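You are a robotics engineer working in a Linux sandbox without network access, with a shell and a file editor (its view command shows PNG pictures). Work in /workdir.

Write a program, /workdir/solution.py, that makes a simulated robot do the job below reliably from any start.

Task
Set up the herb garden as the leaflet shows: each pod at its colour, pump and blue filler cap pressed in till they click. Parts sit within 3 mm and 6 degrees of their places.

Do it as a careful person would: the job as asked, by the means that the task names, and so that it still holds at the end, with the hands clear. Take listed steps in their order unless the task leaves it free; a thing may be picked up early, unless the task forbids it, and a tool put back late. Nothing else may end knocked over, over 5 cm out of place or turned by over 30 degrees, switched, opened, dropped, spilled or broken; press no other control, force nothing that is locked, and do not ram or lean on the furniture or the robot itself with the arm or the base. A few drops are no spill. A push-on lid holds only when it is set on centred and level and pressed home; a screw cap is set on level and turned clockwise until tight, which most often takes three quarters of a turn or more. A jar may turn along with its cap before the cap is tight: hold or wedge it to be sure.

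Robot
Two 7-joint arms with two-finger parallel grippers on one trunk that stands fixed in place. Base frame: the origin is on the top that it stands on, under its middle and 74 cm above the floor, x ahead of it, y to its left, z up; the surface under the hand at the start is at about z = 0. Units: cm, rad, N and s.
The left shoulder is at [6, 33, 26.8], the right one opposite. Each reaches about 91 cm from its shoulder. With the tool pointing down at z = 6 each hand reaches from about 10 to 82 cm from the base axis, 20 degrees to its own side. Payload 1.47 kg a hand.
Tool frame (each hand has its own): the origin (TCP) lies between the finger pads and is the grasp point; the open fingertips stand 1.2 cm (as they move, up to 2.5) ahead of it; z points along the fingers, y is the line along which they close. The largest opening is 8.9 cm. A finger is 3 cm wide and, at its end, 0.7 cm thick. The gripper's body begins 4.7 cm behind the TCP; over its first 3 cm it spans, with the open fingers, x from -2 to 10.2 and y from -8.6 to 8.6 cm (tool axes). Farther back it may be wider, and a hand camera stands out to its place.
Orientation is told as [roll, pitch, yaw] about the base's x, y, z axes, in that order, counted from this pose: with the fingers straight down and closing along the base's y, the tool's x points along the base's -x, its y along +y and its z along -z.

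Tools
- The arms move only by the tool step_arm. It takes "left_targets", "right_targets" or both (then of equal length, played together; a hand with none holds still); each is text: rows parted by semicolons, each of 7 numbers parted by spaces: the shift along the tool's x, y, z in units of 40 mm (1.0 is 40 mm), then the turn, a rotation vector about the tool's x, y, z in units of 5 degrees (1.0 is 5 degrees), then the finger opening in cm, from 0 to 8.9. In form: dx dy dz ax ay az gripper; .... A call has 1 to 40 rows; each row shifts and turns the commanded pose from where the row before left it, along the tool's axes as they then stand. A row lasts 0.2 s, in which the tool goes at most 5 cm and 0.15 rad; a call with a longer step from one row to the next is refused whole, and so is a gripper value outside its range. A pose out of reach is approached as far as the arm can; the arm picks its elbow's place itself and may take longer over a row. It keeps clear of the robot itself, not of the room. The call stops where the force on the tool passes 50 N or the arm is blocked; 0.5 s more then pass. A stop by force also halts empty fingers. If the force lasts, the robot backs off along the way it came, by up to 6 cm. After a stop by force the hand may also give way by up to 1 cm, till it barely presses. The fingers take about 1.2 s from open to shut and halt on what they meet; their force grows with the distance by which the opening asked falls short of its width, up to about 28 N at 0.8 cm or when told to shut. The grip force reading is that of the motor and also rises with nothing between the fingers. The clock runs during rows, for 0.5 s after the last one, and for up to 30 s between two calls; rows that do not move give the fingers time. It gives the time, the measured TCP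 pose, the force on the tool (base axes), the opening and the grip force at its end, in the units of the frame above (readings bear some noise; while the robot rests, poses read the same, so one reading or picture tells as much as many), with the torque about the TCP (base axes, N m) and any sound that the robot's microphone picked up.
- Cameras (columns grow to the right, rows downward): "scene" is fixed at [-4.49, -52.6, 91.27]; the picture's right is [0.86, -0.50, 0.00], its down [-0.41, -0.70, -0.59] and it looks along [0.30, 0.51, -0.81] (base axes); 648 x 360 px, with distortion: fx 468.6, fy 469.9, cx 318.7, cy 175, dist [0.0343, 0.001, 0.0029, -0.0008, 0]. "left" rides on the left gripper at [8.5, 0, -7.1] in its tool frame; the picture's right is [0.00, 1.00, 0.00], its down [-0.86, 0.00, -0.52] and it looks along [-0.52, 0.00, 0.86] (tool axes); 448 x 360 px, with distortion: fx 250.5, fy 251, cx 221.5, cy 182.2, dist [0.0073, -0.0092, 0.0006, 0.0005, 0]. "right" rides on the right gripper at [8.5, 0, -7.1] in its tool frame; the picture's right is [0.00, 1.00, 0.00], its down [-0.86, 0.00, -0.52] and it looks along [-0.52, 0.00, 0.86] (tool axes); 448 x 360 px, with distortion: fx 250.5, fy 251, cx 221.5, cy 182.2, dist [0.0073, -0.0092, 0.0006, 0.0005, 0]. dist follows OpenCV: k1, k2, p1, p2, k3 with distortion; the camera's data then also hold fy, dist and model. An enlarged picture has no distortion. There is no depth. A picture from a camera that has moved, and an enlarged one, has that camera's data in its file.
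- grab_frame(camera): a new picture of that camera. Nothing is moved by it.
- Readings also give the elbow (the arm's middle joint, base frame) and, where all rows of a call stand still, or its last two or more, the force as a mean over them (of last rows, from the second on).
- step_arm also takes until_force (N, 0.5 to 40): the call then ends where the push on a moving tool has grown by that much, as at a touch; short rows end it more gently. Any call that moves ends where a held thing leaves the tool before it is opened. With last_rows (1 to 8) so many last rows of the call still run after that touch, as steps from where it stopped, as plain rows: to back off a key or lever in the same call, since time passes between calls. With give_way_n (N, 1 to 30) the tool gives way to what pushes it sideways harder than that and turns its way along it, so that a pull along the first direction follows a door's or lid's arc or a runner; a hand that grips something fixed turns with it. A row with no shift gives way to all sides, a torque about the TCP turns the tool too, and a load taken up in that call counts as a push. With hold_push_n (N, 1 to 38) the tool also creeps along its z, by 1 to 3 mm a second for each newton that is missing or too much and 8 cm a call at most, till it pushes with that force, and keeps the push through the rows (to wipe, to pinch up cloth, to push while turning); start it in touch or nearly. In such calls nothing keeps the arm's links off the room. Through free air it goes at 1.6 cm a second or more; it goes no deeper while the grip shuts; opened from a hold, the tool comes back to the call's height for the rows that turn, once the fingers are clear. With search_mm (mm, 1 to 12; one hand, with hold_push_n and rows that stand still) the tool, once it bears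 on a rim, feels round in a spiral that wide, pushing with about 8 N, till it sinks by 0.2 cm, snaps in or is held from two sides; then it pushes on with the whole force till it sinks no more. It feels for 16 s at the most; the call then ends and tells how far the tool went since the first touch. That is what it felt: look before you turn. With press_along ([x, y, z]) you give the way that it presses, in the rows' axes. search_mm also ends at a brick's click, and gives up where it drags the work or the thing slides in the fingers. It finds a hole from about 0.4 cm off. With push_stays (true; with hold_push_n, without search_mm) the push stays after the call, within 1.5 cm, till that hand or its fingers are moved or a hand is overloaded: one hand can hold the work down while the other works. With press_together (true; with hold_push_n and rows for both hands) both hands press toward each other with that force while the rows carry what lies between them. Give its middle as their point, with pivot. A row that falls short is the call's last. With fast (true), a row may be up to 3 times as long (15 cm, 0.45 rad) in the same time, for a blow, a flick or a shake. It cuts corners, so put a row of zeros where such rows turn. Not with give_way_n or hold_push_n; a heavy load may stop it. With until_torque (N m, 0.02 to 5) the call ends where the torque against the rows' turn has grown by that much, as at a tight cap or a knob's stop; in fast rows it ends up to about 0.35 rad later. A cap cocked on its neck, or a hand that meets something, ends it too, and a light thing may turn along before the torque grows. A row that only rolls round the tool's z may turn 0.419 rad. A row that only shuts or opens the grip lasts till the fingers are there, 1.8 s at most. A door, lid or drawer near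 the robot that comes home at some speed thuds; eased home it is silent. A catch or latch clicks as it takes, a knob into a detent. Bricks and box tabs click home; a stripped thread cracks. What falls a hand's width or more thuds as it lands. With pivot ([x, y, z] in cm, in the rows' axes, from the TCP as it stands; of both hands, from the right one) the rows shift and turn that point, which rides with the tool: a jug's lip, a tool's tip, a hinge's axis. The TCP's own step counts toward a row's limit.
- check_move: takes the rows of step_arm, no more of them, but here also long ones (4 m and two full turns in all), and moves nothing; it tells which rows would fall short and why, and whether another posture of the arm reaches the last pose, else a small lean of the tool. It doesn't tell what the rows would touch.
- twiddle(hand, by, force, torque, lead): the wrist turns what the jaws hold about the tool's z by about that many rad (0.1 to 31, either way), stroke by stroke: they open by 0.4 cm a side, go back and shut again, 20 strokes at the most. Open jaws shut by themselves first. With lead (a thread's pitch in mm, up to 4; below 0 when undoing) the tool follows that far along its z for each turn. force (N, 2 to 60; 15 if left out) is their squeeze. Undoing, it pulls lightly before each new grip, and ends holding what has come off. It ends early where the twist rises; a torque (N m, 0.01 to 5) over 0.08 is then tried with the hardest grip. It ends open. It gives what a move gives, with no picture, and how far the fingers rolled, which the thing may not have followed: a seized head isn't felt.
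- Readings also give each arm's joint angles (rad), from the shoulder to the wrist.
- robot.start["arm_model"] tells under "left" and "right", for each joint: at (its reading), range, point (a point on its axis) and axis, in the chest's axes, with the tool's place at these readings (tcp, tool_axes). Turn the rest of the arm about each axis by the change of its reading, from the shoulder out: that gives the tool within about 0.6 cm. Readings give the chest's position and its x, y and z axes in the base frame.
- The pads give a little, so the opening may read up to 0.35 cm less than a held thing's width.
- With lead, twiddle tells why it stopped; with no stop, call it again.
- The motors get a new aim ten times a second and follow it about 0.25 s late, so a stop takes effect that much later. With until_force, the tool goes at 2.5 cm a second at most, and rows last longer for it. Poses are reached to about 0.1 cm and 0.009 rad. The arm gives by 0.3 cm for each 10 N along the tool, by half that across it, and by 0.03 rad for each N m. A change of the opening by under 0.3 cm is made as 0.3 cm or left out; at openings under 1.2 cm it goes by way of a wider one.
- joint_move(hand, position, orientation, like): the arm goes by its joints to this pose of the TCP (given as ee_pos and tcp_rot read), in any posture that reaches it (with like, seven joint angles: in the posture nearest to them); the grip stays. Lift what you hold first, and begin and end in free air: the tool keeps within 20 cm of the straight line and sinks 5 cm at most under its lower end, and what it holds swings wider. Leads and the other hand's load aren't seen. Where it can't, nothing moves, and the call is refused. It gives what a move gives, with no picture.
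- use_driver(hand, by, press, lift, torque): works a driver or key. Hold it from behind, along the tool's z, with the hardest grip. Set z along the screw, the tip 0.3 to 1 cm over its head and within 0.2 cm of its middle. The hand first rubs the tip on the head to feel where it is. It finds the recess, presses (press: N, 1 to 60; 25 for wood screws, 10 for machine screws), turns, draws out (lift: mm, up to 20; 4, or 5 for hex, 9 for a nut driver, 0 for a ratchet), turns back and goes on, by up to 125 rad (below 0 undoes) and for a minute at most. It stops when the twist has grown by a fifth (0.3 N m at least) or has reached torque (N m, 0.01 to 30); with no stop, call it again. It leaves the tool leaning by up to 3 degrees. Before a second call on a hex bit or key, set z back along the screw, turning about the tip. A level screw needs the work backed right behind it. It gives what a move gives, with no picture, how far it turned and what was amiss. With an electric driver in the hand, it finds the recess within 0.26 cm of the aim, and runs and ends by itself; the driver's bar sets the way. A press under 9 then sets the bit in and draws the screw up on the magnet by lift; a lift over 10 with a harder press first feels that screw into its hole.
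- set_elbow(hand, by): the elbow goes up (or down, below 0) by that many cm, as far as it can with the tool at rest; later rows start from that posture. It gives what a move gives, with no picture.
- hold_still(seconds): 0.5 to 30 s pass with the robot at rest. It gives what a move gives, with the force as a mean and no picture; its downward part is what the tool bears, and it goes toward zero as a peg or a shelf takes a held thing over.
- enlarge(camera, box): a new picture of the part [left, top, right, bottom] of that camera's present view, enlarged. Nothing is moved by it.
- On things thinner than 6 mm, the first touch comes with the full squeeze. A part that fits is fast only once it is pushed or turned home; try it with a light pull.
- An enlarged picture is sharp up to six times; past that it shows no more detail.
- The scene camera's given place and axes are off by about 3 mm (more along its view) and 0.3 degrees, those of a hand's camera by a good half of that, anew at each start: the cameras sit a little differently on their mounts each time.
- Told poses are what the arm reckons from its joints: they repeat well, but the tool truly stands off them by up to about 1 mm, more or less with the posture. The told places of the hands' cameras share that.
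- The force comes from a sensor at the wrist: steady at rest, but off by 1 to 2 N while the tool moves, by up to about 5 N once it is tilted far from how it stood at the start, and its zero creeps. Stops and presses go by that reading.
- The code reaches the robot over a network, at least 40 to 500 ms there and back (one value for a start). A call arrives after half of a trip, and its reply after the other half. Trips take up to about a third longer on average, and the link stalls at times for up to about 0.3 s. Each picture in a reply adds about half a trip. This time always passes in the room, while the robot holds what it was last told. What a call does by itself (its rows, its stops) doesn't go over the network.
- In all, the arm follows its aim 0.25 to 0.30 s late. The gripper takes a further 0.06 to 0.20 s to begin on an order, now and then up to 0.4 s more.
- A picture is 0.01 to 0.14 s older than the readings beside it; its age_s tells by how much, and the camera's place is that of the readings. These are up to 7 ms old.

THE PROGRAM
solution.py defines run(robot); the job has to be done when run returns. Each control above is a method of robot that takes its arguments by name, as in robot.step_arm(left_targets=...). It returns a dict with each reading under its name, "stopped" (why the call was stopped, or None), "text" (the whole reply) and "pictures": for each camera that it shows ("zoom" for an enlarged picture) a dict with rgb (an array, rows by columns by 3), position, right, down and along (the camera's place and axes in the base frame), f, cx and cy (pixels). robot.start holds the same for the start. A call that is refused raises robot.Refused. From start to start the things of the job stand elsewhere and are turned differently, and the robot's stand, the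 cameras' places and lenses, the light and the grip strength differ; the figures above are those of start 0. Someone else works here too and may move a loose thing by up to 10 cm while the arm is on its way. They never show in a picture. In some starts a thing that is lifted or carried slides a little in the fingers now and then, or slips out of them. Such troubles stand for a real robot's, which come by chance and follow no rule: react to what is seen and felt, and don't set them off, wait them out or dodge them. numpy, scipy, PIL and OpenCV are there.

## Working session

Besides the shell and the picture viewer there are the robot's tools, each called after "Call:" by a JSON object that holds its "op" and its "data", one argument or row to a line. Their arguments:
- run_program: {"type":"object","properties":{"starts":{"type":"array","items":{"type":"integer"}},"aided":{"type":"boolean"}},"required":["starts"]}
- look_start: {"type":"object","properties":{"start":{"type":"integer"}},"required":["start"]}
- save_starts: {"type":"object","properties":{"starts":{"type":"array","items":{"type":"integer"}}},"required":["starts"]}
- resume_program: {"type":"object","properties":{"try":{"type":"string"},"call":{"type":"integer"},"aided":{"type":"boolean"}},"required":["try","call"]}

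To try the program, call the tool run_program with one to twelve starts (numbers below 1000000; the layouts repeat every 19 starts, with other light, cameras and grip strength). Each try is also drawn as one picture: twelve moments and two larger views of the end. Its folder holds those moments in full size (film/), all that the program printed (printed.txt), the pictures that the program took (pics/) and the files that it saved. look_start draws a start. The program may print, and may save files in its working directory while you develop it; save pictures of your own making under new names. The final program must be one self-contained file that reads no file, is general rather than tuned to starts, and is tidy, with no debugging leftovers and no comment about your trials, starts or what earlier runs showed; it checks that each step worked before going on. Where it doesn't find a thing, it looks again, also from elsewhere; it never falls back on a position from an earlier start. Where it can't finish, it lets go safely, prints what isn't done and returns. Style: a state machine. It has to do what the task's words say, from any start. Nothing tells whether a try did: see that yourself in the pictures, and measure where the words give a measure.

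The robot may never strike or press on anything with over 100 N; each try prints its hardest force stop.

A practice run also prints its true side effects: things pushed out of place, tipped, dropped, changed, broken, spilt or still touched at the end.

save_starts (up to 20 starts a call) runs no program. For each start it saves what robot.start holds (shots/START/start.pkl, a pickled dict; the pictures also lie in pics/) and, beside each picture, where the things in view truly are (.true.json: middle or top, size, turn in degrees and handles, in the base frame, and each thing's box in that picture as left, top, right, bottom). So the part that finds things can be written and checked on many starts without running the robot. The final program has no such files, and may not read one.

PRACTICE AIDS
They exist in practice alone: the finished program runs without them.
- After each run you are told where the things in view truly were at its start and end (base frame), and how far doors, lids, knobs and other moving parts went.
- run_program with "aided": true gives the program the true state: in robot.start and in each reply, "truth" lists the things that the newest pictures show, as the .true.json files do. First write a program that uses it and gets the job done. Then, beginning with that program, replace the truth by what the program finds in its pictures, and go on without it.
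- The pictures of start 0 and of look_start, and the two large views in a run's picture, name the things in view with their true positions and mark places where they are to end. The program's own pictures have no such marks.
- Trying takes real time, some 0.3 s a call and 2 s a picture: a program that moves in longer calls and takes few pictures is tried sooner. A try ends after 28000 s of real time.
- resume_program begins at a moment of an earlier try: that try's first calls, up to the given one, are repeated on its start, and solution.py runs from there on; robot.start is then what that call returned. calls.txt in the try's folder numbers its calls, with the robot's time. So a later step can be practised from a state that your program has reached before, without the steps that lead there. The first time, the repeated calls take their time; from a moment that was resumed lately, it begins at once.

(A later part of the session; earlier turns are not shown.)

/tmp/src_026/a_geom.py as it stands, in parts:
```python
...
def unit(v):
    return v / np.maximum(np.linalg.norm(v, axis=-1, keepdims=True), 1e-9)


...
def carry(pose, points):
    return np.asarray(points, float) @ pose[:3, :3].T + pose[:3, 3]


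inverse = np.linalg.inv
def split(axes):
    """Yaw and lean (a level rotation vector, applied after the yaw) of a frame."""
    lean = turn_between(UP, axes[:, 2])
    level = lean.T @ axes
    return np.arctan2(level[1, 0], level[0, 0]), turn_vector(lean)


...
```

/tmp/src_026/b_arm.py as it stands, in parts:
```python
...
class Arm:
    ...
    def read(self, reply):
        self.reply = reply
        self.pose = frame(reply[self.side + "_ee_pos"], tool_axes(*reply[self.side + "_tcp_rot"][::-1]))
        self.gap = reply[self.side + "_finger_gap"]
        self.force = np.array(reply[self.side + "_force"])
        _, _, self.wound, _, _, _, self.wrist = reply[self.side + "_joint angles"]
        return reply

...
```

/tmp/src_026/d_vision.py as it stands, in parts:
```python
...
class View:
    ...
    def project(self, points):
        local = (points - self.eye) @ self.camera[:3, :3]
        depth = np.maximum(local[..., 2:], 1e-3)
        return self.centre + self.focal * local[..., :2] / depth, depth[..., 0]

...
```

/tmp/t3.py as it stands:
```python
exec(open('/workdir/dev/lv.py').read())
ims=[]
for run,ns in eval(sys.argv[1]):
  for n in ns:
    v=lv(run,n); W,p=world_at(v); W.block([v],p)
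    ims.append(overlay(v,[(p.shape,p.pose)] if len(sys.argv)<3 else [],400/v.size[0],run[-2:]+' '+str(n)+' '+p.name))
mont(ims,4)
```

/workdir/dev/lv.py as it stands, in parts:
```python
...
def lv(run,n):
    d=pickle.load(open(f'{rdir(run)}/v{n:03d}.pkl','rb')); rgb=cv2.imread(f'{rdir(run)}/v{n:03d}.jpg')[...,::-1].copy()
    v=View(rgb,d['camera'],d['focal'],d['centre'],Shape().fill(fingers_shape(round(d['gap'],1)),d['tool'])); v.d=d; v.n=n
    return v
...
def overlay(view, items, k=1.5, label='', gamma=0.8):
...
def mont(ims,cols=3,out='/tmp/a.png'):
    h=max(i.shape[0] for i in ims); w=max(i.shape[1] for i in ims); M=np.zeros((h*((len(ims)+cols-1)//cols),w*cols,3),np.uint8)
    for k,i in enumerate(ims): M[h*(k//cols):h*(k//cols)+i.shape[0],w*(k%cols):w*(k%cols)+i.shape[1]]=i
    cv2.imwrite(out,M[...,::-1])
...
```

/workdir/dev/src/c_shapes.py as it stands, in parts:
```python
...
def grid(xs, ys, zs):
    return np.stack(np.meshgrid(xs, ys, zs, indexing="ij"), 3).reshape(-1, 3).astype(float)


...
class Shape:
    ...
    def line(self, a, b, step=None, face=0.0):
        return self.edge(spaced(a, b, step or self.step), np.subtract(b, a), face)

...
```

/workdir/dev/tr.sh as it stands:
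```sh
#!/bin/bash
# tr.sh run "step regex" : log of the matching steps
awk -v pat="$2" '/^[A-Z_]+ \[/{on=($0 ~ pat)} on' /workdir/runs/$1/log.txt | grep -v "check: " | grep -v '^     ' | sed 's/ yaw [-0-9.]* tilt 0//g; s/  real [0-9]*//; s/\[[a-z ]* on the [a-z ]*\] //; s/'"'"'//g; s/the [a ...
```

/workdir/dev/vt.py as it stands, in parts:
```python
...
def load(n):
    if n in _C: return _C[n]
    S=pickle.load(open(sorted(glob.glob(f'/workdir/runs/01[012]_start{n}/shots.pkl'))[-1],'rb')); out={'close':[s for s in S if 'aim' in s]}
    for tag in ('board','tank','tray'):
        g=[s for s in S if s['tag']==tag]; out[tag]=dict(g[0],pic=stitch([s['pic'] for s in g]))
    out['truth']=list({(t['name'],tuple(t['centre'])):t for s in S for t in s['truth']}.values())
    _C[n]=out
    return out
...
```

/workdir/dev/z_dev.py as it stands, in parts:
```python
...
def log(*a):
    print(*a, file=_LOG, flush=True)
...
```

```bash
cd /workdir/dev; ./tr.sh 030_start116 "cap on" | head -150
```

```text
INSPECT right call 486
 search v97 cap 0.89
 part [ 27.78 -37.92 0.86] y2.2 t0.0 
APPROACH right call 489
 confirm v98 cap True merit 0.83 [-0.02 0. -0.35] [ 0. 0. -0.8] 
 cpu 15
 part [ 27.76 -37.92 0.51] y2.2 t0.0 
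 grip to_seat False pitch 0 lean 0 twist 1.83 open 3.7 [0. 0. 2.06] w 2.8 cost 0.0
PICK right call 492
 gap 2.75 F before [0.3 0.7 0.2] after [ 0. 0.6 -0.3]
SET_ASIDE right call 498
 in hand v99 True merit 0.83 [ 0.01 0.01 -0.06] [0. 0. 0.]
 #502 t914 {until_force: 5.0} [31.96 -4.06 3.19] F[0. 1. 0.3] gap 2.75 STOP | touch {}
 let go: errors [22.31 -7.13 0. ] F [0. 1. 0.3]
INSPECT right call 504
 search v100 cap 1.31
 part [32.02 -3.84 0.17] y-2.5 t0.0 
APPROACH right call 507
 confirm v101 cap True merit 0.81 [ 0.02 -0.01 -0.13] [-0. -0. 1.7] 
 cpu 17
 part [32.04 -3.85 0.04] y-2.5 t0.0 
 grip to_seat False pitch 0 lean 0 twist 0.22 open 4.4 [0. 0. 2.06] w 2.8 cost 0.0
PICK right call 510
 gap 2.79 F before [ 0.1 0.8 -0.3] after [ 0.1 0.9 -0.4]
SET_ASIDE right call 515
 in hand v102 True merit 0.73 [-0.01 0.01 0.06] [ 0.4 1.7 -0.2]
 #519 t959 {until_force: 5.0} [31.95 -3.85 3.5 ] F[0.4 0.8 0.2] gap 2.79 STOP | touch {}
 let go: errors [22.21 -7.02 0. ] F [0.4 0.8 0.2]
INSPECT right call 521
 search v103 cap 1.26
 part [31.98 -3.96 0.19] y0.7 t0.0 
APPROACH right call 524
 confirm v104 cap True merit 0.69 [-0.02 -0.02 -0.24] [-0. 0. -0.5] 
 cpu 17
 part [31.96 -3.98 -0.05] y0.7 t0.0 
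 grip to_seat False pitch 0 lean 0 twist 1.20 open 4.4 [0. 0. 2.06] w 2.8 cost 0.0
PICK right call 527
 gap 2.73 F before [-0.2 0.9 -0.5] after [ 0. 0.6 -0.4]
SET_ASIDE right call 533
 #535 t1000 {} [24.13 -5.92 16.39] F[ 0.3 0.6 -0.3] gap 0.0 STOP | the held thing left the tool; the commanded pose is now the {heard: thud}
 !! TROUBLE Slipped the cap slipped out of the fingers
RECOVER right call 535
SURVEY right call 535
 search v105 cap 0.55
 search v105 post 0.57
 cpu 23
INSPECT right call 541
 search v106 cap 0.67
 #546 joint_move [ 0.9 -0.61 -0.08 2.29 -0.04 1.46 -1.46] None
 search v107 cap 0.57
 part [23.98 -5.1 0.54] y-65.7 t79.9 
APPROACH right call 549
 confirm v108 cap True merit 0.66 [-1.05 -0.62 1.3 ] [ 86.1 -55.7 42.9] 
 part [22.94 -5.73 1.84] y148.7 t178.4 
 grip to_seat False pitch 60 lean 120 twist 1.99 open 4.4 [0. 0. 2.51] w 2.8 cost 2.1
APPROACH right call 556
 confirm v109 cap True merit 0.78 [0.01 0.01 0.03] [ 1. 0.8 -6. ] 
 cpu 9
 part [22.94 -5.71 1.87] y177.0 t179.7 
 grip to_seat False pitch 133 lean 46 twist 1.78 open 4.4 [-0.36 -0. 1.79] w 2.8 cost 6.7
PICK right call 559
 gap 2.79 F before [-0.6 0.9 0.5] after [-0.5 0.9 -0.1]
SET_ASIDE right call 563
 #565 t1084 {} [32.04 -4.39 16.86] F[ 0.2 0.7 -0.3] gap 0.0 STOP | the held thing left the tool; the commanded pose is now the {heard: thud}
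 !! TROUBLE Slipped the cap slipped out of the fingers
RECOVER right call 565
SURVEY right call 565
 search v110 cap 0.79
INSPECT left call 573
 search v111 cap 1.00
 search v112 cap 0.97
 part [38.43 12.12 1.42] y79.4 t91.2 
APPROACH left call 579
 confirm v113 cap True merit 0.62 [ 0.06 0.08 -0.15] [2.6 2.7 1.3] 
 part [38.48 12.19 1.27] y80.9 t94.1 
 grip to_seat False pitch 90 lean 4 twist 0.47 open 4.4 [0. 0. 2.06] w 2.8 cost 3.7
PICK left call 582
 gap 2.75 F before [ 0.5 0.2 -0.7] after [ 1.1 -0.1 -0.8]
SET_ASIDE left call 586
 in hand v114 True merit 0.61 [-0.06 -0.01 0.05] [-0.2 2. -0.1]
 #590 t1135 {until_force: 5.0} [34.46 55.81 3.41] F[1.2 0. 0.1] gap 2.75 STOP | touch {}
 let go: errors [54.91 -6.73 1.57] F [1.2 0. 0.1]
INSPECT left call 592
 search v115 cap 1.25
 search v116 cap 1.10
 part [33.16 55.88 1.26] y97.2 t91.7 
APPROACH left call 598
 confirm v117 cap True merit 0.47 [-0.01 -0. 0.25] [-6.5 -1. -0.5] 
 part [33.15 55.88 1.51] y96.5 t90.7 
 grip to_seat False pitch 30 lean 61 twist 2.72 open 4.4 [-0.7 0. 2.28] w 2.8 cost 1.0
PICK left call 601
 gap 2.79 F before [ 1.3 -0.1 -1.4] after [ 0.9 0. -1.5]
SET_ASIDE left call 605
 in hand v118 True merit 0.44 [ 0.05 -0.01 0.12] [ 0.5 -2. -0.3]
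 #610 t1184 {until_force: 5.0} [38.98 -1.35 3.2 ] F[1.6 0.2 0.5] gap 2.75 STOP | touch {}
 let go: errors [28.56 -7.03 0. ] F [1.6 0.2 0.5]
INSPECT left call 612
 #614 joint_move [ 0.95 -0.62 -0.11 2.29 -0.06 1.46 -1.05] None
 search v119 cap 0.78
 part [39.97 -0.01 0.39] y-82.7 t0.0 
APPROACH left call 617
 confirm v120 cap True merit 0.73 [ 0.04 0.02 -0.38] [ 0. -0. -8.8] 
 cpu 16
 part [40.02 0.02 0.02] y-82.7 t0.0 
 grip to_seat False pitch 0 lean 0 twist -0.08 open 4.4 [0. 0. 2.06] w 2.8 cost 0.0
PICK left call 620
 gap 2.79 F before [ 1. 0.1 -0.4] after [ 0.7 0.1 -0.7]
SET_ASIDE left call 626
 in hand v121 True merit 0.71 [-0.04 -0.01 0.05] [-0.2 1.7 -0.1]
 #630 t1235 {until_force: 5.0} [40.07 -0.16 3.44] F[ 0.9 -0.3 0.1] gap 2.79 STOP | touch {}
 let go: errors [28.63 -7.04 0. ] F [ 0.9 -0.3 0.1]
INSPECT left call 632
 search v122 cap 0.73
 part [40.11 -0.01 0.37] y-7.8 t0.0 
APPROACH left call 635
 confirm v123 cap True merit 0.79 [ 0.01 0.01 -0.27] [-0. -0. -3.] 
 cpu 16
 part [40.12 -0. 0.1 ] y-7.8 t0.0 
 grip to_seat False pitch 0 lean 0 twist 0.51 open 4.4 [0. 0. 2.06] w 2.8 cost 0.0
PICK left call 638
 gap 2.79 F before [ 0.5 0.1 -0.1] after [ 0.6 0.1 -0.7]
SET_ASIDE left call 643
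 in hand v124 True merit 0.56 [-0.01 -0.01 0.07] [ 0.2 2.7 -0.1]
 #647 t1284 {until_force: 5.0} [44.2 53.88 3.49] F[0.9 0.1 0.3] gap 2.79 STOP | touch {}
 let go: errors [57.86 -7. 0. ] F [0.9 0.1 0.3]
INSPECT left call 649
 search v125 cap 1.09
 part [44.13 53.93 0.28] y-3.3 t0.0 
APPROACH left call 652
 confirm v126 cap True merit 0.63 [-0.06 -0.03 -0.45] [-0. 0. -3.5] 
 cpu 8
 part [44.08 53.91 -0.18] y-3.3 t0.0 
 grip to_seat False pitch 0 lean 0 twist -1.66 open 4.4 [0. 0. 2.06] w 2.8 cost 0.0
PICK left call 655
 gap 2.75 F before [ 0.8 0.1 -0.9] after [ 0.8 0.4 -0.8]
SET_ASIDE left call 661
 in hand v127 True merit 0.62 [-0. -0. -0.12] [-0.2 1.4 -0.1]
 #665 t1329 {until_force: 5.0} [21.96 -6.12 3.32] F[1.1 0.1 0. ] gap 2.75 STOP | touch {}
 let go: errors [15.48 -7.07 0. ] F [1.1 0.1 0. ]
INSPECT right call 669
 search v128 cap 1.14
 part [21.98 -5.97 0.17] y-2.5 t0.0 
APPROACH right call 672
 confirm v129 cap True merit 0.75 [-0.01 -0.04 -0.45] [-0. -0. -2.8] 
 cpu 16
 part [21.97 -6. -0.28] y-2.5 t0.0 
 grip to_seat False pitch 0 lean 0 twist -1.82 open 4.4 [0. 0. 2.06] w 2.8 cost 0.0
PICK right call 675
 gap 2.79 F before [0.8 0.5 0.1] after [ 0.6 0.8 -0.2]
SET_ASIDE right call 680
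```

View /workdir/runs/030_start116/film.png

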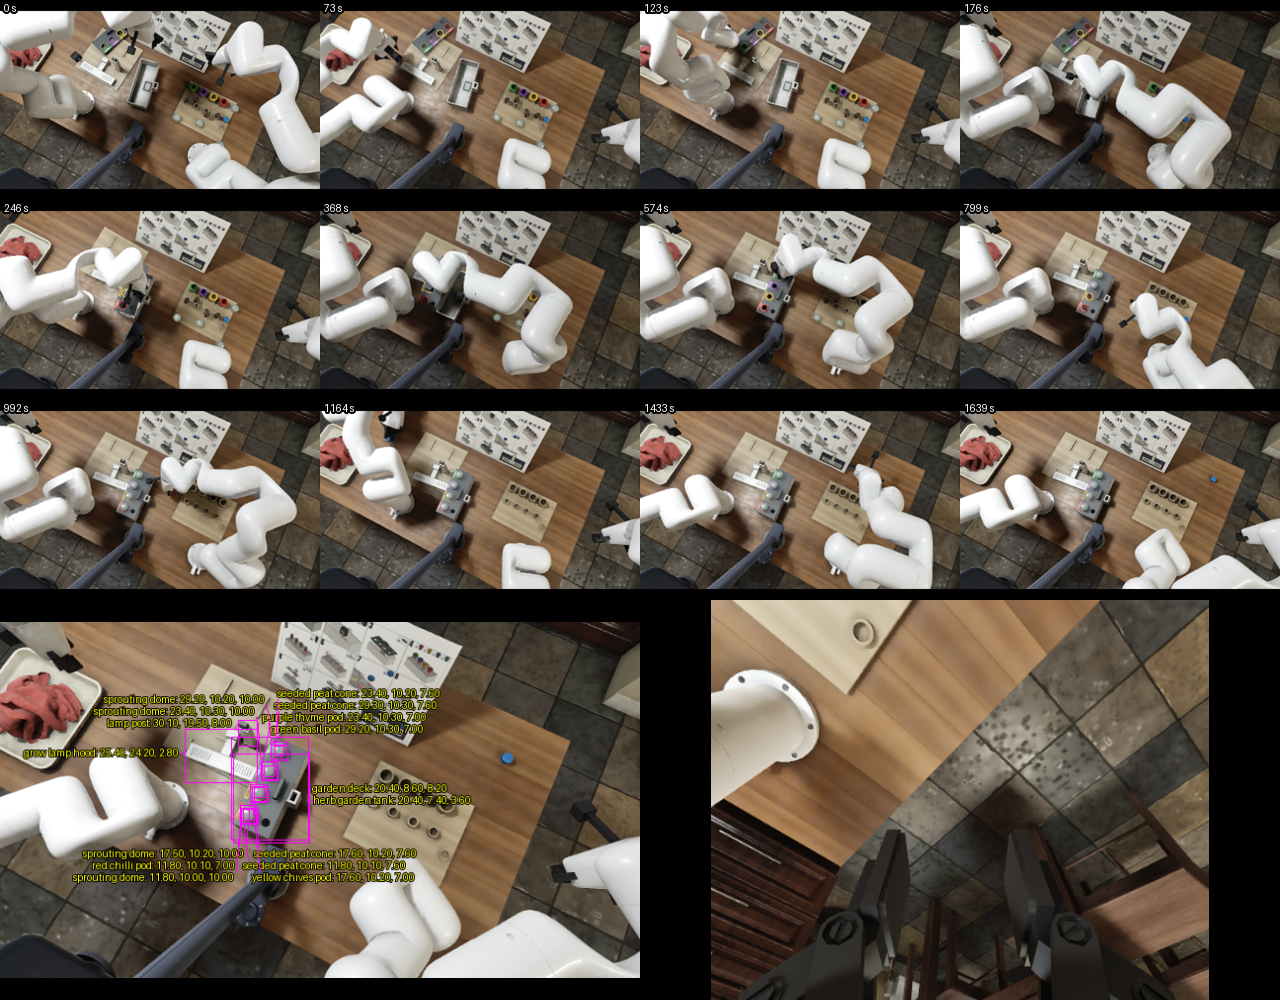

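```bash
cd /workdir/dev; ./tr.sh 030_start116 "pump on" | grep -v search | head -60; OMP_NUM_THREADS=1 python /tmp/t3.py "[('030_start116',(20,21,22,23,26,29,33,34))]"; grep -h "leant" /workdir/runs/0[23]*/log.txt | cut -c1-200; grep -l "leant" /workdir/runs/0[23]*/log.txt
```

```text
SURVEY right call 0
 mount [ 0.03 0.01 -0.03] [ 0.02 0.01 -0. ]
 mount [-0.07 -0.01 -0.04] [-0.02 -0.03 0.03]
 cpu 41
INSPECT left call 20
 part [27.44 49.3 1.39] y-11.7 t79.2 
APPROACH left call 27
 confirm v6 pump True merit 0.49 [-0.05 -0.01 -0.03] [ 0.8 2.1 -0.1] 
 part [27.39 49.28 1.37] y-13.6 t79.4 
 grip to_seat False pitch 75 lean 5 twist 0.74 open 5.6 [0. 0. 1.85] w 4.0 cost 2.6
PICK left call 35
 gap 4.0 F before [ 0.2 -0.3 0.2] after [ 0.4 0. -0.5]
SET_ASIDE left call 39
 in hand v7 True merit 0.49 [-0.03 0.01 -0.05] [-0. -0. 0.]
 #43 t90 {until_force: 5.0} [39.96 53.53 3.1 ] F[ 0.3 -0.2 0.8] gap 4.0 STOP | touch {}
 let go: errors [49.96 -1.91 1.65] F [ 0.3 -0.2 0.8]
INSPECT left call 45
 #47 joint_move [-0.71 -0.62 0.14 2.29 0.08 1.46 0.69] None
 part [41.08 56.55 1.55] y-23.8 t93.6 
APPROACH left call 53
 confirm v10 pump True merit 0.55 [-0.01 -0.02 -0.05] [-1.8 -0.5 0.2] 
 part [41.07 56.53 1.5 ] y-22.4 t92.1 
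 grip to_seat False pitch 45 lean 47 twist 1.05 open 5.6 [-0.35 0. 2.15] w 4.0 cost 1.4
PICK left call 56
 gap 4.0 F before [ 1.3 -0.4 1. ] after [1.1 0.3 0. ]
SET_ASIDE left call 62
 in hand v11 True merit 0.32 [ 0.14 0.02 -0.07] [0.2 2. 0.4]
 #66 t138 {until_force: 5.0} [25.63 -6.58 3.96] F[ 0.5 -0.4 0.1] gap 4.0 STOP | touch {}
 let go: errors [12.02 -0.63 1.04] F [ 0.5 -0.4 0.1]
INSPECT right call 70
 part [23.83 -5.73 0.18] y-111.2 t0.0 
APPROACH right call 73
 confirm v13 pump True merit 0.67 [-0.02 -0.05 -0.16] [-0. 0. 0.4] 
 part [23.81 -5.78 0.01] y-110.8 t0.0 
 grip to_seat True pitch 0 lean 0 twist 1.79 open 5.6 [0. 0. 1.85] w 4.0 cost 0.0
PICK right call 76
 gap 4.0 F before [0.1 0. 0.2] after [ 0.5 0.3 -1.1]
AIM right call 80
 follow v14 tank True merit 0.66 [-6.99 3.01 0. ] [ 0. 0. -0.]
 in hand v15 True merit 0.67 [ 0.01 -0. -0.05] [ 0.2 -0.3 -0.1]
 tank [20.35 10.32 -0. ] y-171.8 t0.1 | part 
ALIGN right call 86
 in hand v16 True merit 0.24 [ 0.03 0. -0.02] [-0. 0. 0.]
 adjust v16 tank rate 0.91 [-0. -0.1 0. ] [-0. 0. -0.] 
 tank [20.35 10.22 -0. ] y-171.9 t0.1 | part 
INSERT right call 89
 #92 t186 {until_force: 5.0} [20.63 8.28 5.24] F[-0.1 0.3 0.5] gap 4.0 STOP | touch {}
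 #93 t188 {hold_push_n: 14} [20.64 8.35 5.24] F[-2.8 -3.8 13.3] gap 4.0 | 
 #94 t190 {hold_push_n: 21} [20.64 8.36 5.23] F[-3.8 -7.1 20.4] gap 4.0 | 
 #95 t193 {hold_push_n: 27} [20.59 8.36 5.11] F[-4.9 -9.7 25. ] gap 4.0 | {heard: snap}
 #96 t195 {hold_push_n: 2} [20.59 8.35 5.11] F[-1.2 2.5 1.8] gap 4.0 | 
 let go: errors [0.01 0.03 0. ] F [-1.2 2.5 1.8]
 #97 t196 {} [20.65 8.22 5. ] F[0. 0.1 0. ] gap 5.61 | 
 #98 t198 {} [20.6 8.24 12.03] F[ 0. 0.1 -0.2] gap 5.61 | 
CHECK right call 98
 adjust v17 tank rate 0.89 [0.04 0.02 0. ] [-0. -0. -0.] 
 seated v17 merit 0.34 
   #183 t368 {} [19.08 15.31 17.29] F[0.  0.5 0.2] gap 1.21  |  {'the left upper arm leant on something, up to 14 N': ''}
/workdir/runs/030_start116/log.txt
```

View /tmp/a.png

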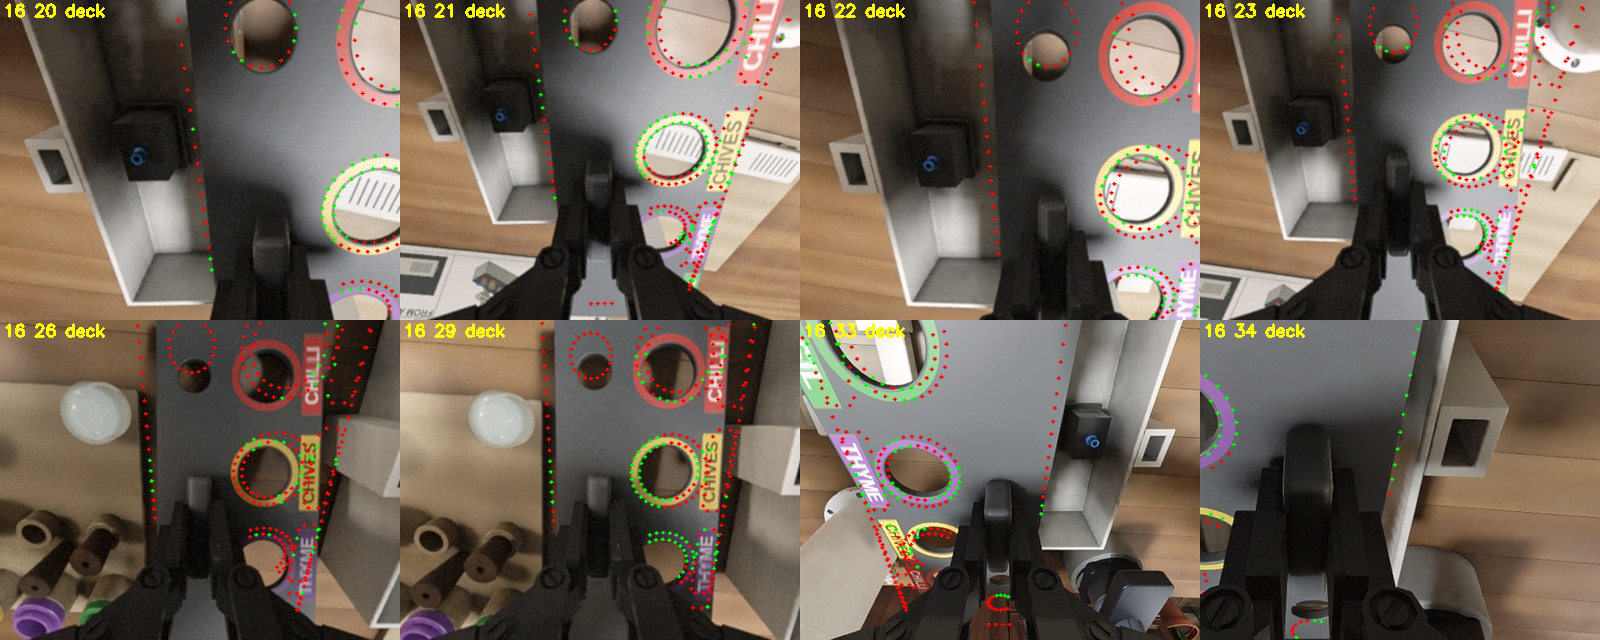

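```bash
cd /workdir/runs/030_start116; ls film; python - <<'E'
import cv2,glob,numpy as np
fs=sorted(glob.glob('film/*'))
ims=[cv2.resize(cv2.imread(f)[20:340,90:430],None,fx=1.5,fy=1.5,interpolation=cv2.INTER_CUBIC) for f in [fs[k] for k in (1,3,4,5,7,11)]]
cv2.imwrite('/tmp/a.png',np.vstack([np.hstack(ims[:3]),np.hstack(ims[3:])]))
E
awk '$1>=110 && $1<=128 || $1>=180 && $1<=186' joints.txt | sed 's/  */ /g'; sed -n 2,40p log.txt | grep '^     '
```

```text
00_0s.png
01_73s.png
02_123s.png
03_176s.png
04_246s.png
05_368s.png
06_574s.png
07_799s.png
08_992s.png
09_1164s.png
10_1433s.png
11_1639s.png
110 step_arm left [-0.86 0.27 0.77 2.36 -0.35 0.68 -0.16] [48. 37. 5.] [-0. -0.1 2.8] [16. 39. 54.]
111 step_arm left [-0.87 0.28 0.77 2.35 -0.34 0.68 -0.18] [48. 37. 5.] [ 0. -0.1 2.8] [16. 40. 54.]
112 step_arm left [-0.87 0.28 0.77 2.35 -0.34 0.68 -0.18] [48. 37. 5.] [ 0. -0.1 2.8] [16. 40. 54.]
113 step_arm left [-0.91 0.18 0.82 2.34 -0.23 0.75 -0.26] [48. 37. 8.] [ 0. -0.1 2.8] [14. 38. 55.]
115 step_arm left [ 0.29 -1.03 0.51 2.88 0.43 1.25 -2.57] [21. 17. 18.] [ 0. -0. 0.1] [-16. 37. 46.]
119 step_arm left [ 0.25 -0.69 0.67 2.66 0.53 1.17 -2.44] [21. 8. 17.] [-0. 0.1 0.2] [-10. 34. 52.]
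120 step_arm left [ 0.28 -0.65 0.67 2.77 0.58 1.04 -2.51] [20. 9. 14.] [-0. 0.1 0.1] [-9. 34. 53.]
121 step_arm left [ 0.29 -0.73 0.6 2.7 0.53 1.19 -2.48] [20. 9. 18.] [-0. 0.1 0.1] [-11. 35. 52.]
123 step_arm left [ 0.28 -0.92 0.43 2.86 0.43 1.26 -2.61] [21. 17. 17.] [-0. 0.1 0.1] [-14. 36. 48.]
127 step_arm left [ 0.28 -0.61 0.65 2.64 0.49 1.15 -2.43] [21. 8. 17.] [0. 0.1 0.1] [-8. 34. 53.]
128 step_arm left [ 0.28 -0.59 0.64 2.7 0.53 1.09 -2.51] [21. 8. 15.] [-0. 0.2 0.1] [-7. 34. 54.]
180 step_arm right [ 0.33 -0.15 0.65 2.82 0.2 0.45 0.78] [24. -8. 4.] [ 0. 0. -3.1] [ 5. -30. 56.]
181 step_arm right [ 0.37 -0.28 0.61 2.8 0.28 0.59 0.72] [24. -8. 7.] [ 0. 0. -3.1] [ 1. -32. 56.]
183 step_arm right [ 0.51 0.23 0.84 2.02 -0.2 0.98 1.45] [19. 15. 17.] [-0. 0. -3.1] [ 13. -25. 55.]
     tank [27.34  7.31 -0.  ] y-171.8 t0.1
     leaflet [48.    1.98  0.  ] y-3.5 t0.0
     deck [46.8  34.52  1.78] y-19.8 t4.3
     hood [30.86 31.4   1.46] y-96.3 t1.0
     lamp board [33.69 31.05 -0.  ] y-96.5 t0.1
     green pod [ 35.83 -16.97   1.06] y5.8 t5.3
     purple pod [ 35.61 -22.3    1.14] y2.6 t2.0
     yellow pod [ 35.26 -27.78   1.2 ] y5.8 t0.5
     red pod [ 34.88 -33.22   0.98] y2.5 t2.7
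     pod board [ 27.82 -26.89   0.  ] y-93.2 t0.1
     cap [ 27.72 -37.94   1.22] y-5.3 t10.2
     pump [27.45 49.16  1.38] y-15.9 t78.4
     post [30.19 23.38  0.94] y-95.7 t0.3
     cone [ 25.5  -28.39   1.01] y9.4 t3.8
     cone [ 27.53 -32.92   1.15] y4.1 t0.8
```

View /tmp/a.png

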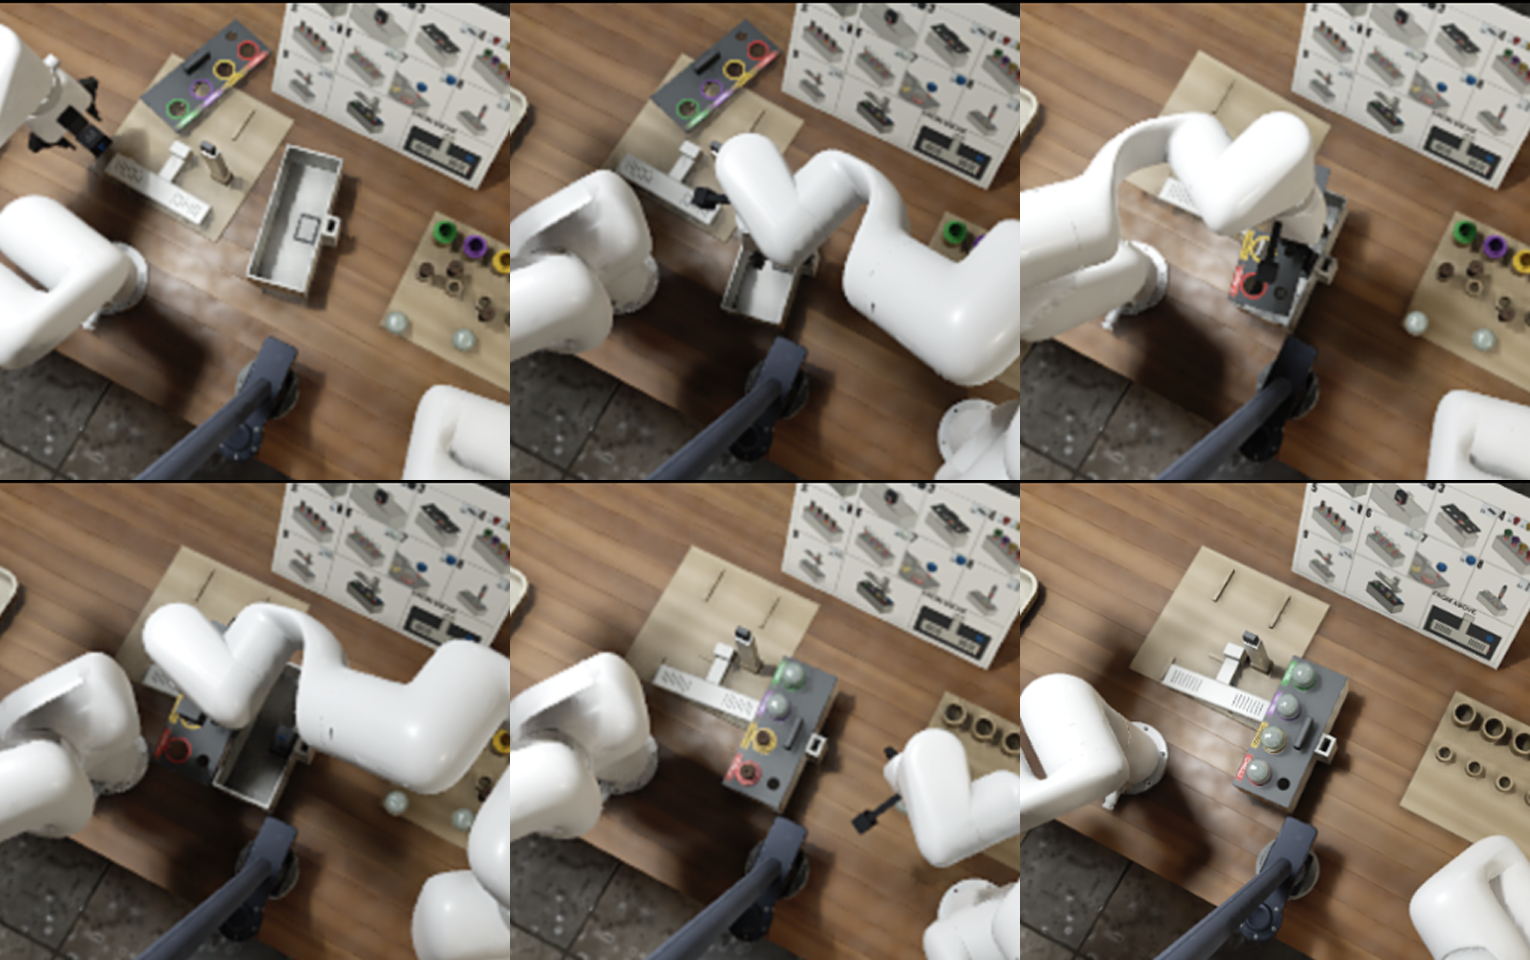

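```bash
cd /workdir/runs; awk '/\[cap on/{on=1} on' 030_start116/log.txt | grep "check: " | sed 's/#[0-9]*//' | cut -c1-150 | sed 's/[0-9.]\+/N/g' | sort | uniq -c | sort -rn | head -5; grep "check: " 030_start116/log.txt | wc -l;  grep "check: " 030_start116/log.txt | head -3
python - <<'E'
import re,glob,numpy as np
n=0
for f in sorted(glob.glob('/workdir/runs/0[123]*/log.txt')):
    s=open(f).read()
    t=re.findall(r'tank \[ *([-0-9.]+) +([-0-9.]+) +[-0-9.]+ *\] y([-0-9.]+)',s)
    if len(t)<10: continue
    n+=1; t=np.array(t,float)
    if np.linalg.norm(t[-1,:2]-t[0,:2])>2.5: print(f.split('/')[-2],t[0],t[-1])
print(n)
import json
for k in range(19):
    g=glob.glob(f'/workdir/shots/{k}/pics/*scene*.true.json')
    if g:
        d=json.load(open(g[0])); d=d if isinstance(d,list) else d.get('things',d)
        for t in d:
            if 'tank' in t['name']: print(k,t.get('centre') or t.get('middle'),t.get('yaw',t.get('turn')),end='; ')
E
```

```text
      1     check: right hand would fall short: row N, N, N (row N: joint N, N at its end (N is at the shoulder); short by N cm and N rad; anoth
      1     check: left hand would fall short: row N, N, N (row N: the arm would meet the other arm; short by N cm and N rad; another postur
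9
   #28 check: left hand would fall short: row 5, 6, 7, 15, 16, 17, 18 (row 5: joint 4 at its end (1 is at the shoulder); short by 2.7 cm and 0.0
   #29 check: left hand would fall short: row 5, 6, 7 (row 5: joint 4 at its end (1 is at the shoulder); short by 2.7 cm and 0.0 rad; another po
   #30 check: left hand would fall short: row 5, 6, 7 (row 5: joint 4 at its end (1 is at the shoulder); short by 2.7 cm and 0.0 rad; another po
026_start100 [ 37.92  -3.16 -96.8 ] [ 35.07  -2.5  -95.3 ]
030_start116 [  27.34    7.31 -171.8 ] [  20.58    8.58 -179.  ]
54
0 [25.1, 4.2, 3.6] 179.0; 1 [25.8, 15.7, 3.6] 34.0; 2 [27.5, 6.2, 3.6] -172.0; 3 [32.9, 4.0, 3.6] -150.0; 4 [34.6, 1.6, 3.6] -91.0; 5 [39.2, -3.3, 3.6] -97.0; 6 [39.7, -7.3, 3.6] -176.0; 7 [37.8, -5.2, 3.6] 82.0; 8 [26.7, 0.6, 3.6] -151.0; 9 [35.0, 8.4, 3.6] 7.0; 10 [28.8, 7.7, 3.6] -171.0; 11 [30.0, -8.5, 3.6] -176.0; 12 [36.3, 1.4, 3.6] -88.0; 13 [29.4, -0.2, 3.6] -72.0; 14 [30.6, -0.4, 3.6] 142.0; 15 [27.8, 6.2, 3.6] 168.0; 16 [37.7, 6.8, 3.6] 76.0; 17 [40.1, 11.8, 3.6] -69.0; 18 [27.7, -0.8, 3.6] 77.0; 
```

```bash
cd /workdir/dev; ./tr.sh 030_start117 "deck on" | head -40; ./tr.sh 030_start116 "dome on the green" | head -30; cat jb.py
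```

```text
INSPECT left call 86
 search v18 deck 1.01
 part [47.69 39.59 1.53] y3.0 t4.4 
APPROACH left call 89
 confirm v19 deck True merit 0.67 [ 0.03 0.02 -0.12] [ 0.3 0.3 -0.1] 
 part [47.72 39.62 1.41] y3.0 t4.7 
 grip to_seat True pitch 0 lean 5 twist -0.15 open 2.8 [0. 0. 1.73] w 1.2 cost 0.0
PICK left call 92
 gap 1.2 F before [0.5 0.3 0.3] after [ 0.5 0.2 -1.9]
AIM left call 98
 follow v20 tank True merit 0.44 [-0.35 0.13 0. ] [-0. -0. 0.2]
 in hand v21 True merit 0.20 [0.43 0. 0.08] [-0. 0. 0.]
 tank [32.04 5.14 0. ] y-149.3 t0.1 | part 
ALIGN left call 104
 #105 t220 {until_force: 5.0} [32.99 4.72 13.85] F[ 1.6 -1.4 -1.9] gap 1.2 STOP | touch {}
 !! TROUBLE Trouble the left hand did not get through (stopped in row 9 (left hand): the force on the tool changed by as much as was asked; the commanded pose now lies on
RECOVER left call 105
AIM left call 106
 follow v22 tank True merit 0.47 [-0.05 0.06 0. ] [-0. 0. 0.1]
 in hand v23 True merit 0.75 [0.07 0. 0.81] [ 1.1 10.1 0.4]
 tank [31.99 5.2 0. ] y-149.2 t0.1 | part 
ALIGN left call 112
 in hand v24 True merit 0.83 [ 0.02 0. -0.04] [ 0. 0.1 -0. ]
 adjust v24 tank rate 0.86 [ 0.08 -0.06 0. ] [-0. 0. 0.] 
 tank [32.07 5.14 0. ] y-149.2 t0.1 | part 
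INSERT left call 116
 #119 t237 {until_force: 5.0} [33.3 2.94 11.51] F[ 2.1 -0.9 -0.3] gap 1.2 STOP | touch {}
 let go: errors [ 0.01 -0.01 0.01] F [ 2.1 -0.9 -0.3]
CHECK left call 121
 adjust v25 tank rate 0.95 [-0.1 -0.04 0. ] [ 0. -0. -0.1] 
 seated v25 merit 0.82 
 seats? [ 0.07 -0.02 0. ]
 #125 joint_move [ 0.9 -0.61 -0.07 2.29 -0.04 1.46 -1.45] None
INSPECT right call 384
 #386 t697 {} [ 13.56 -42.71 31.06] F[-0.5 0.2 0.3] gap 8.89 STOP | the arm was blocked (arm near the robots body); the command {}
 !! TROUBLE Trouble the right hand did not get through (stopped in row 33 (right hand): the arm was blocked (arm near the robots body); the commanded pose is now the meas
RECOVER right call 386
INSPECT right call 386
 search v76 dome 0.74
 #392 joint_move [-0.61 -0.62 -0.13 2.29 -0.08 1.46 -1.42] None
 search v77 dome 0.72
 part [ 15.06 -39.62 0.26] y-38.6 t11.8 
APPROACH right call 395
 confirm v78 dome True merit 0.65 [-0.01 -0.01 -0.01] [ 4.9 1.8 -22. ] 
 part [ 15.04 -39.63 0.25] y-38.5 t12.8 
 grip to_seat True pitch 30 lean 26 twist 0.33 open 5.6 [-0. 0. 2.45] w 4.0 cost 0.9
PICK right call 398
 gap 3.87 F before [-0.7 0.1 0.5] after [-0.4 0.1 0. ]
AIM right call 404
 follow v79 deck True merit 0.45 [-0.03 -0.11 0. ] [ 0. 0. -0.1]
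 in hand v80 True merit 0.61 [-0.09 -0.02 -0.04] [ 0. -0. -0.]
 tank [20.53 8.52 -0. ] y-179.4 t0.1 | part 
INSERT right call 410
 #414 t740 {until_force: 5.0} [30.14 9.56 11.87] F[-0.7 0.4 0.8] gap 3.87 STOP | touch {}
 let go: errors [ 0.1 -0.08 0. ] F [-0.7 0.4 0.8]
CHECK right call 416
 adjust v81 deck rate 0.74 [ 0.02 -0.11 0. ] [ 0. 0. -0.] 
 seated v81 merit 0.5 
 seats? [ 0.16 -0.07 0.01]
exec(open('/workdir/dev/lv.py').read())
import os
class R:
    Refused=KeyError
def jobs(run): return sorted(glob.glob(rdir(run)+'/job_*.pkl'),key=lambda f:int(f.split('_')[-1][:-4]))
_OV={}
def loadjob(path):
    d=pickle.load(open(path,'rb')); r=R(); r.start=d['start']
    for p in r.start['pictures'].values(): p['rgb']=np.zeros(p['rgb'],np.uint8)
    J=Job(r)
    for t,a in zip(J.world.things+J.steps,d['things']+d['steps']): t.__dict__.update(a)
    for folder,n in d['overviews']:
        key=(os.path.basename(folder or os.path.dirname(path)),n)
        if key not in _OV:
            if len(_OV)>8: _OV.clear()
            _OV[key]=lv(*key)
        J.world.overviews.append(_OV[key])
    J.step=next((s for s in J.steps if not s.done),None)
    if J.step: J.step.part=min((p for p in J.step.parts if not p.placed),key=lambda p:p.failures)
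    return J
def chain(J):
    st=J.step; part=st.part; out=[]
    for rep in range(5):
        first='left' if part.centre()[1]>0 else 'right'; c=None
        sides=sorted([s for s,h in J.hands.items() if np.linalg.norm(part.centre()-h.base)<75],key=lambda s:s!=first)
        for att,side in itertools.product(('seated','upright','lying','inverted'),sides):
            h=J.hands[side]; T=st.targets() if att=='seated' else h.rests_for(part,dict(upright=UPRIGHT,lying=LYING,inverted=INVERTED)[att])
            G=[*grips_on(part),*(rough_grips_on(part) if att in('lying','inverted') else ())]
            if att=='seated' and st.clicks: G=[g for g in G if -g.pose[2,2]>np.cos(.35)]
            c=next(iter(h.good_grips(part,G,T)),None)
            if c: break
        if not c: return out+['NONE']
        g,t=c; out.append('%s%s p%.0f%s'%(side[0],att[:2],np.degrees(np.arccos(-np.clip(g.pose[2,2],-1,1))),' R%.1f'%g.width if not isinstance(g.point,tuple) else ''))
        if att=='seated': return out
        part.pose=shifted(t.pose,-UP*carry(t.pose,part.shape.skin)[:,2].min()); out[-1]+='^'*bool(apart(t.pose,part.pose)[0]>.1)
    return out+['LOOP']
```

```bash
cd /workdir/dev; cat > /tmp/m1.py <<'E'
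exec(open('/workdir/dev/lv.py').read())
c=[]
for f in glob.glob('/workdir/runs/0[23][06789]_start1??/v*.pkl'):
    d=pickle.load(open(f,'rb')); cam=d['camera']
    P=np.array([[3,0,0],[3,0,15.],[0,0,8]]); L=carry(inverse(cam),P); px=d['centre']+d['focal']*L[:,:2]/L[:,2:]
    if (L[:,2]>0).all() and (px>20).all():
        im=cv2.imread(f[:-3]+'jpg')
        if (px<np.array(im.shape[1::-1])-20).all(): c.append((f.split('/')[-2],int(f[-7:-4]),cam[:3,3].round(0)))
print(len(c)); 
for x in c[:25]: print(x)
E
python /tmp/m1.py
```

```text
27
('026_start103', 83, array([26.,  1., 21.]))
('026_start103', 101, array([36., -0., 35.]))
('028_start110', 87, array([34.,  0., 32.]))
('028_start110', 93, array([34., -0., 35.]))
('028_start110', 53, array([27.,  9., 26.]))
('028_start110', 75, array([28.,  8., 22.]))
('028_start109', 93, array([33., -8., 31.]))
('028_start109', 99, array([33., -9., 35.]))
('027_start107', 48, array([42., -2., 24.]))
('027_start105', 99, array([36.,  4., 35.]))
('030_start116', 11, array([ 36., -11.,   8.]))
('030_start116', 94, array([21.,  9., 22.]))
('030_start116', 105, array([24., -6., 48.]))
('030_start116', 25, array([20.,  9., 46.]))
('030_start116', 110, array([32., -5., 48.]))
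('029_start115', 42, array([ 27., -14.,  48.]))
('027_start104', 100, array([41., 14., 35.]))
('027_start104', 67, array([35., 11., 19.]))
('027_start106', 117, array([ 36., -12.,  34.]))
('027_start106', 114, array([ 37., -12.,  34.]))
('027_start106', 14, array([16.,  4., 48.]))
('029_start114', 87, array([32., -1., 31.]))
('029_start114', 93, array([32., -1., 35.]))
('029_start112', 78, array([ 27., -14.,  48.]))
('026_start101', 14, array([16., -0., 48.]))
```

```bash
cd /workdir/dev; cat > /tmp/m2.py <<'E'
exec(open('/workdir/dev/lv.py').read())
B=eval(sys.argv[1]); ims=[]
for run,n in [('030_start116',25),('027_start106',14),('029_start115',42),('030_start116',11),('028_start110',53),('026_start103',83)]:
    v=lv(run,n); k=520/v.size[0]; im=overlay(v,[],k,str(n),0.55)
    for b in B:
        C=grid(*b); px=(v.project(C)[0]*k).astype(int)
        for i in range(8):
            for j in range(i):
                if bin(i^j).count('1')==1: cv2.line(im,tuple(px[i].tolist()),tuple(px[j].tolist()),(255,0,0),1)
    ims.append(im)
mont(ims,3)
E
python /tmp/m2.py "[((-5,7),(-5.5,5.5),(0,24))]"
```

```text
(no output)
```

View /tmp/a.png

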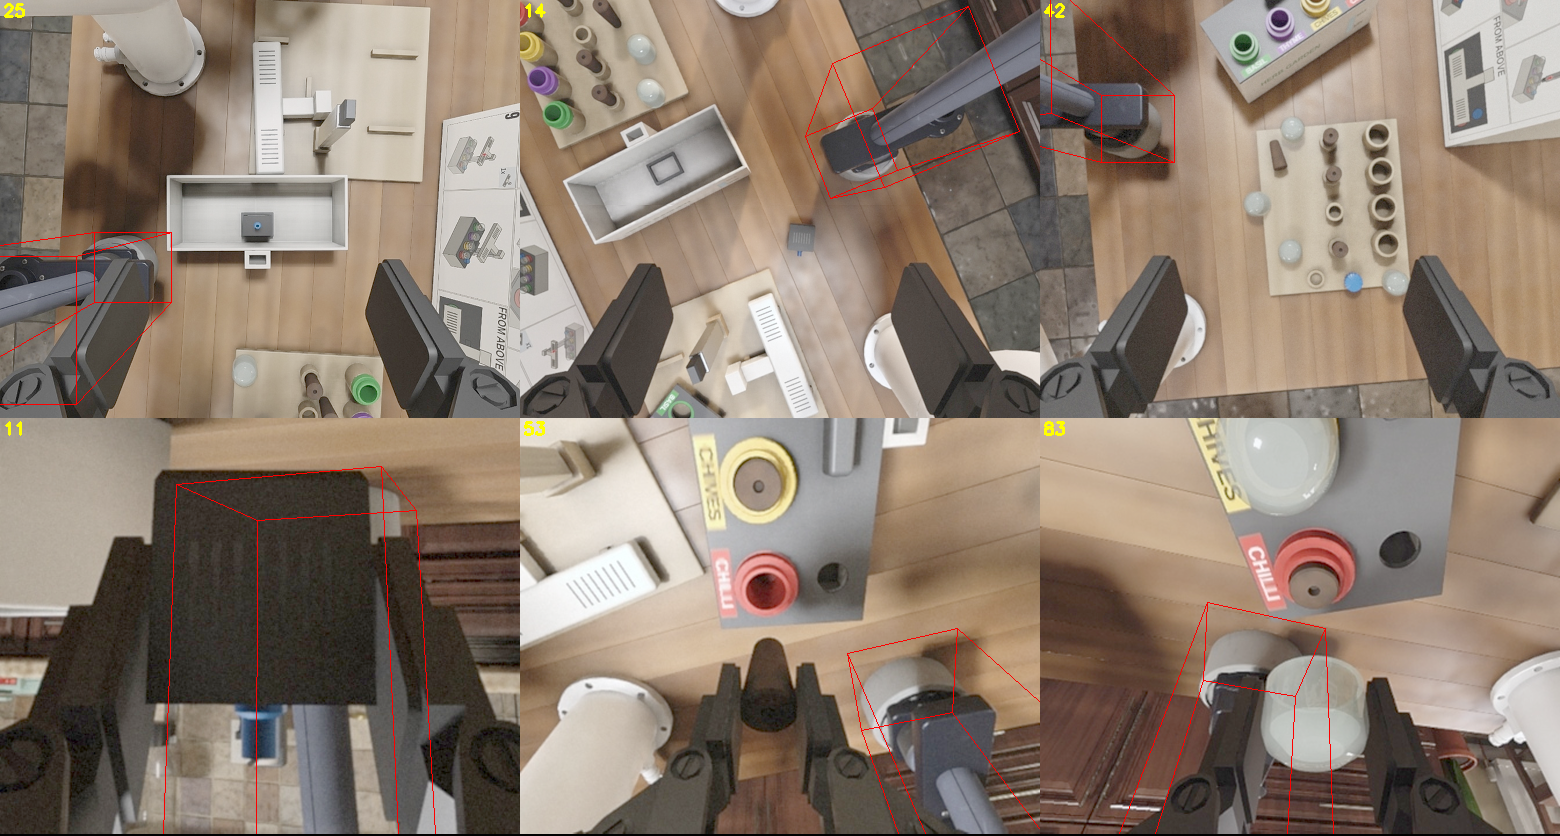

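```bash
cd /workdir/dev; cat > /tmp/m3.py <<'E'
exec(open('/workdir/dev/lv.py').read())
V={n:lv(r,n) for r,n in [('030_start116',25),('027_start106',14),('029_start115',42),('028_start110',53)]}
off={25:(0,0),14:(520,0),42:(1040,0),53:(520,418)}
def tri(obs):
    A=0;b=0
    for n,p in obs.items():
        v=V[n]; px=(np.array(p)-off[n])*v.size[0]/520; d=unit(v.camera[:3,:3]@np.r_[(px-v.centre)/v.focal,1]); M=np.eye(3)-np.outer(d,d); A=A+M; b=b+M@v.eye
    P=np.linalg.solve(A,b); return P,[round(float(np.linalg.norm(V[n].project(P)[0]*520/V[n].size[0]+off[n]-p))) for n,p in obs.items()]
print(tri({14:(838,183),42:(1148,85),25:(153,263),53:(913,714)}))
print(tri({14:(820,145),42:(1148,127),53:(990,699)}))
print(tri({14:(880,133),42:(1085,99),53:(955,785)}))
E
python /tmp/m3.py
```

```text
(array([7.55, 3.  , 9.95]), [6, 2, 4, 1])
(array([ 7.51, -2.3 ,  9.76]), [3, 2, 5])
(array([ 0.52,  0.32, 11.66]), [4, 2, 3])
```

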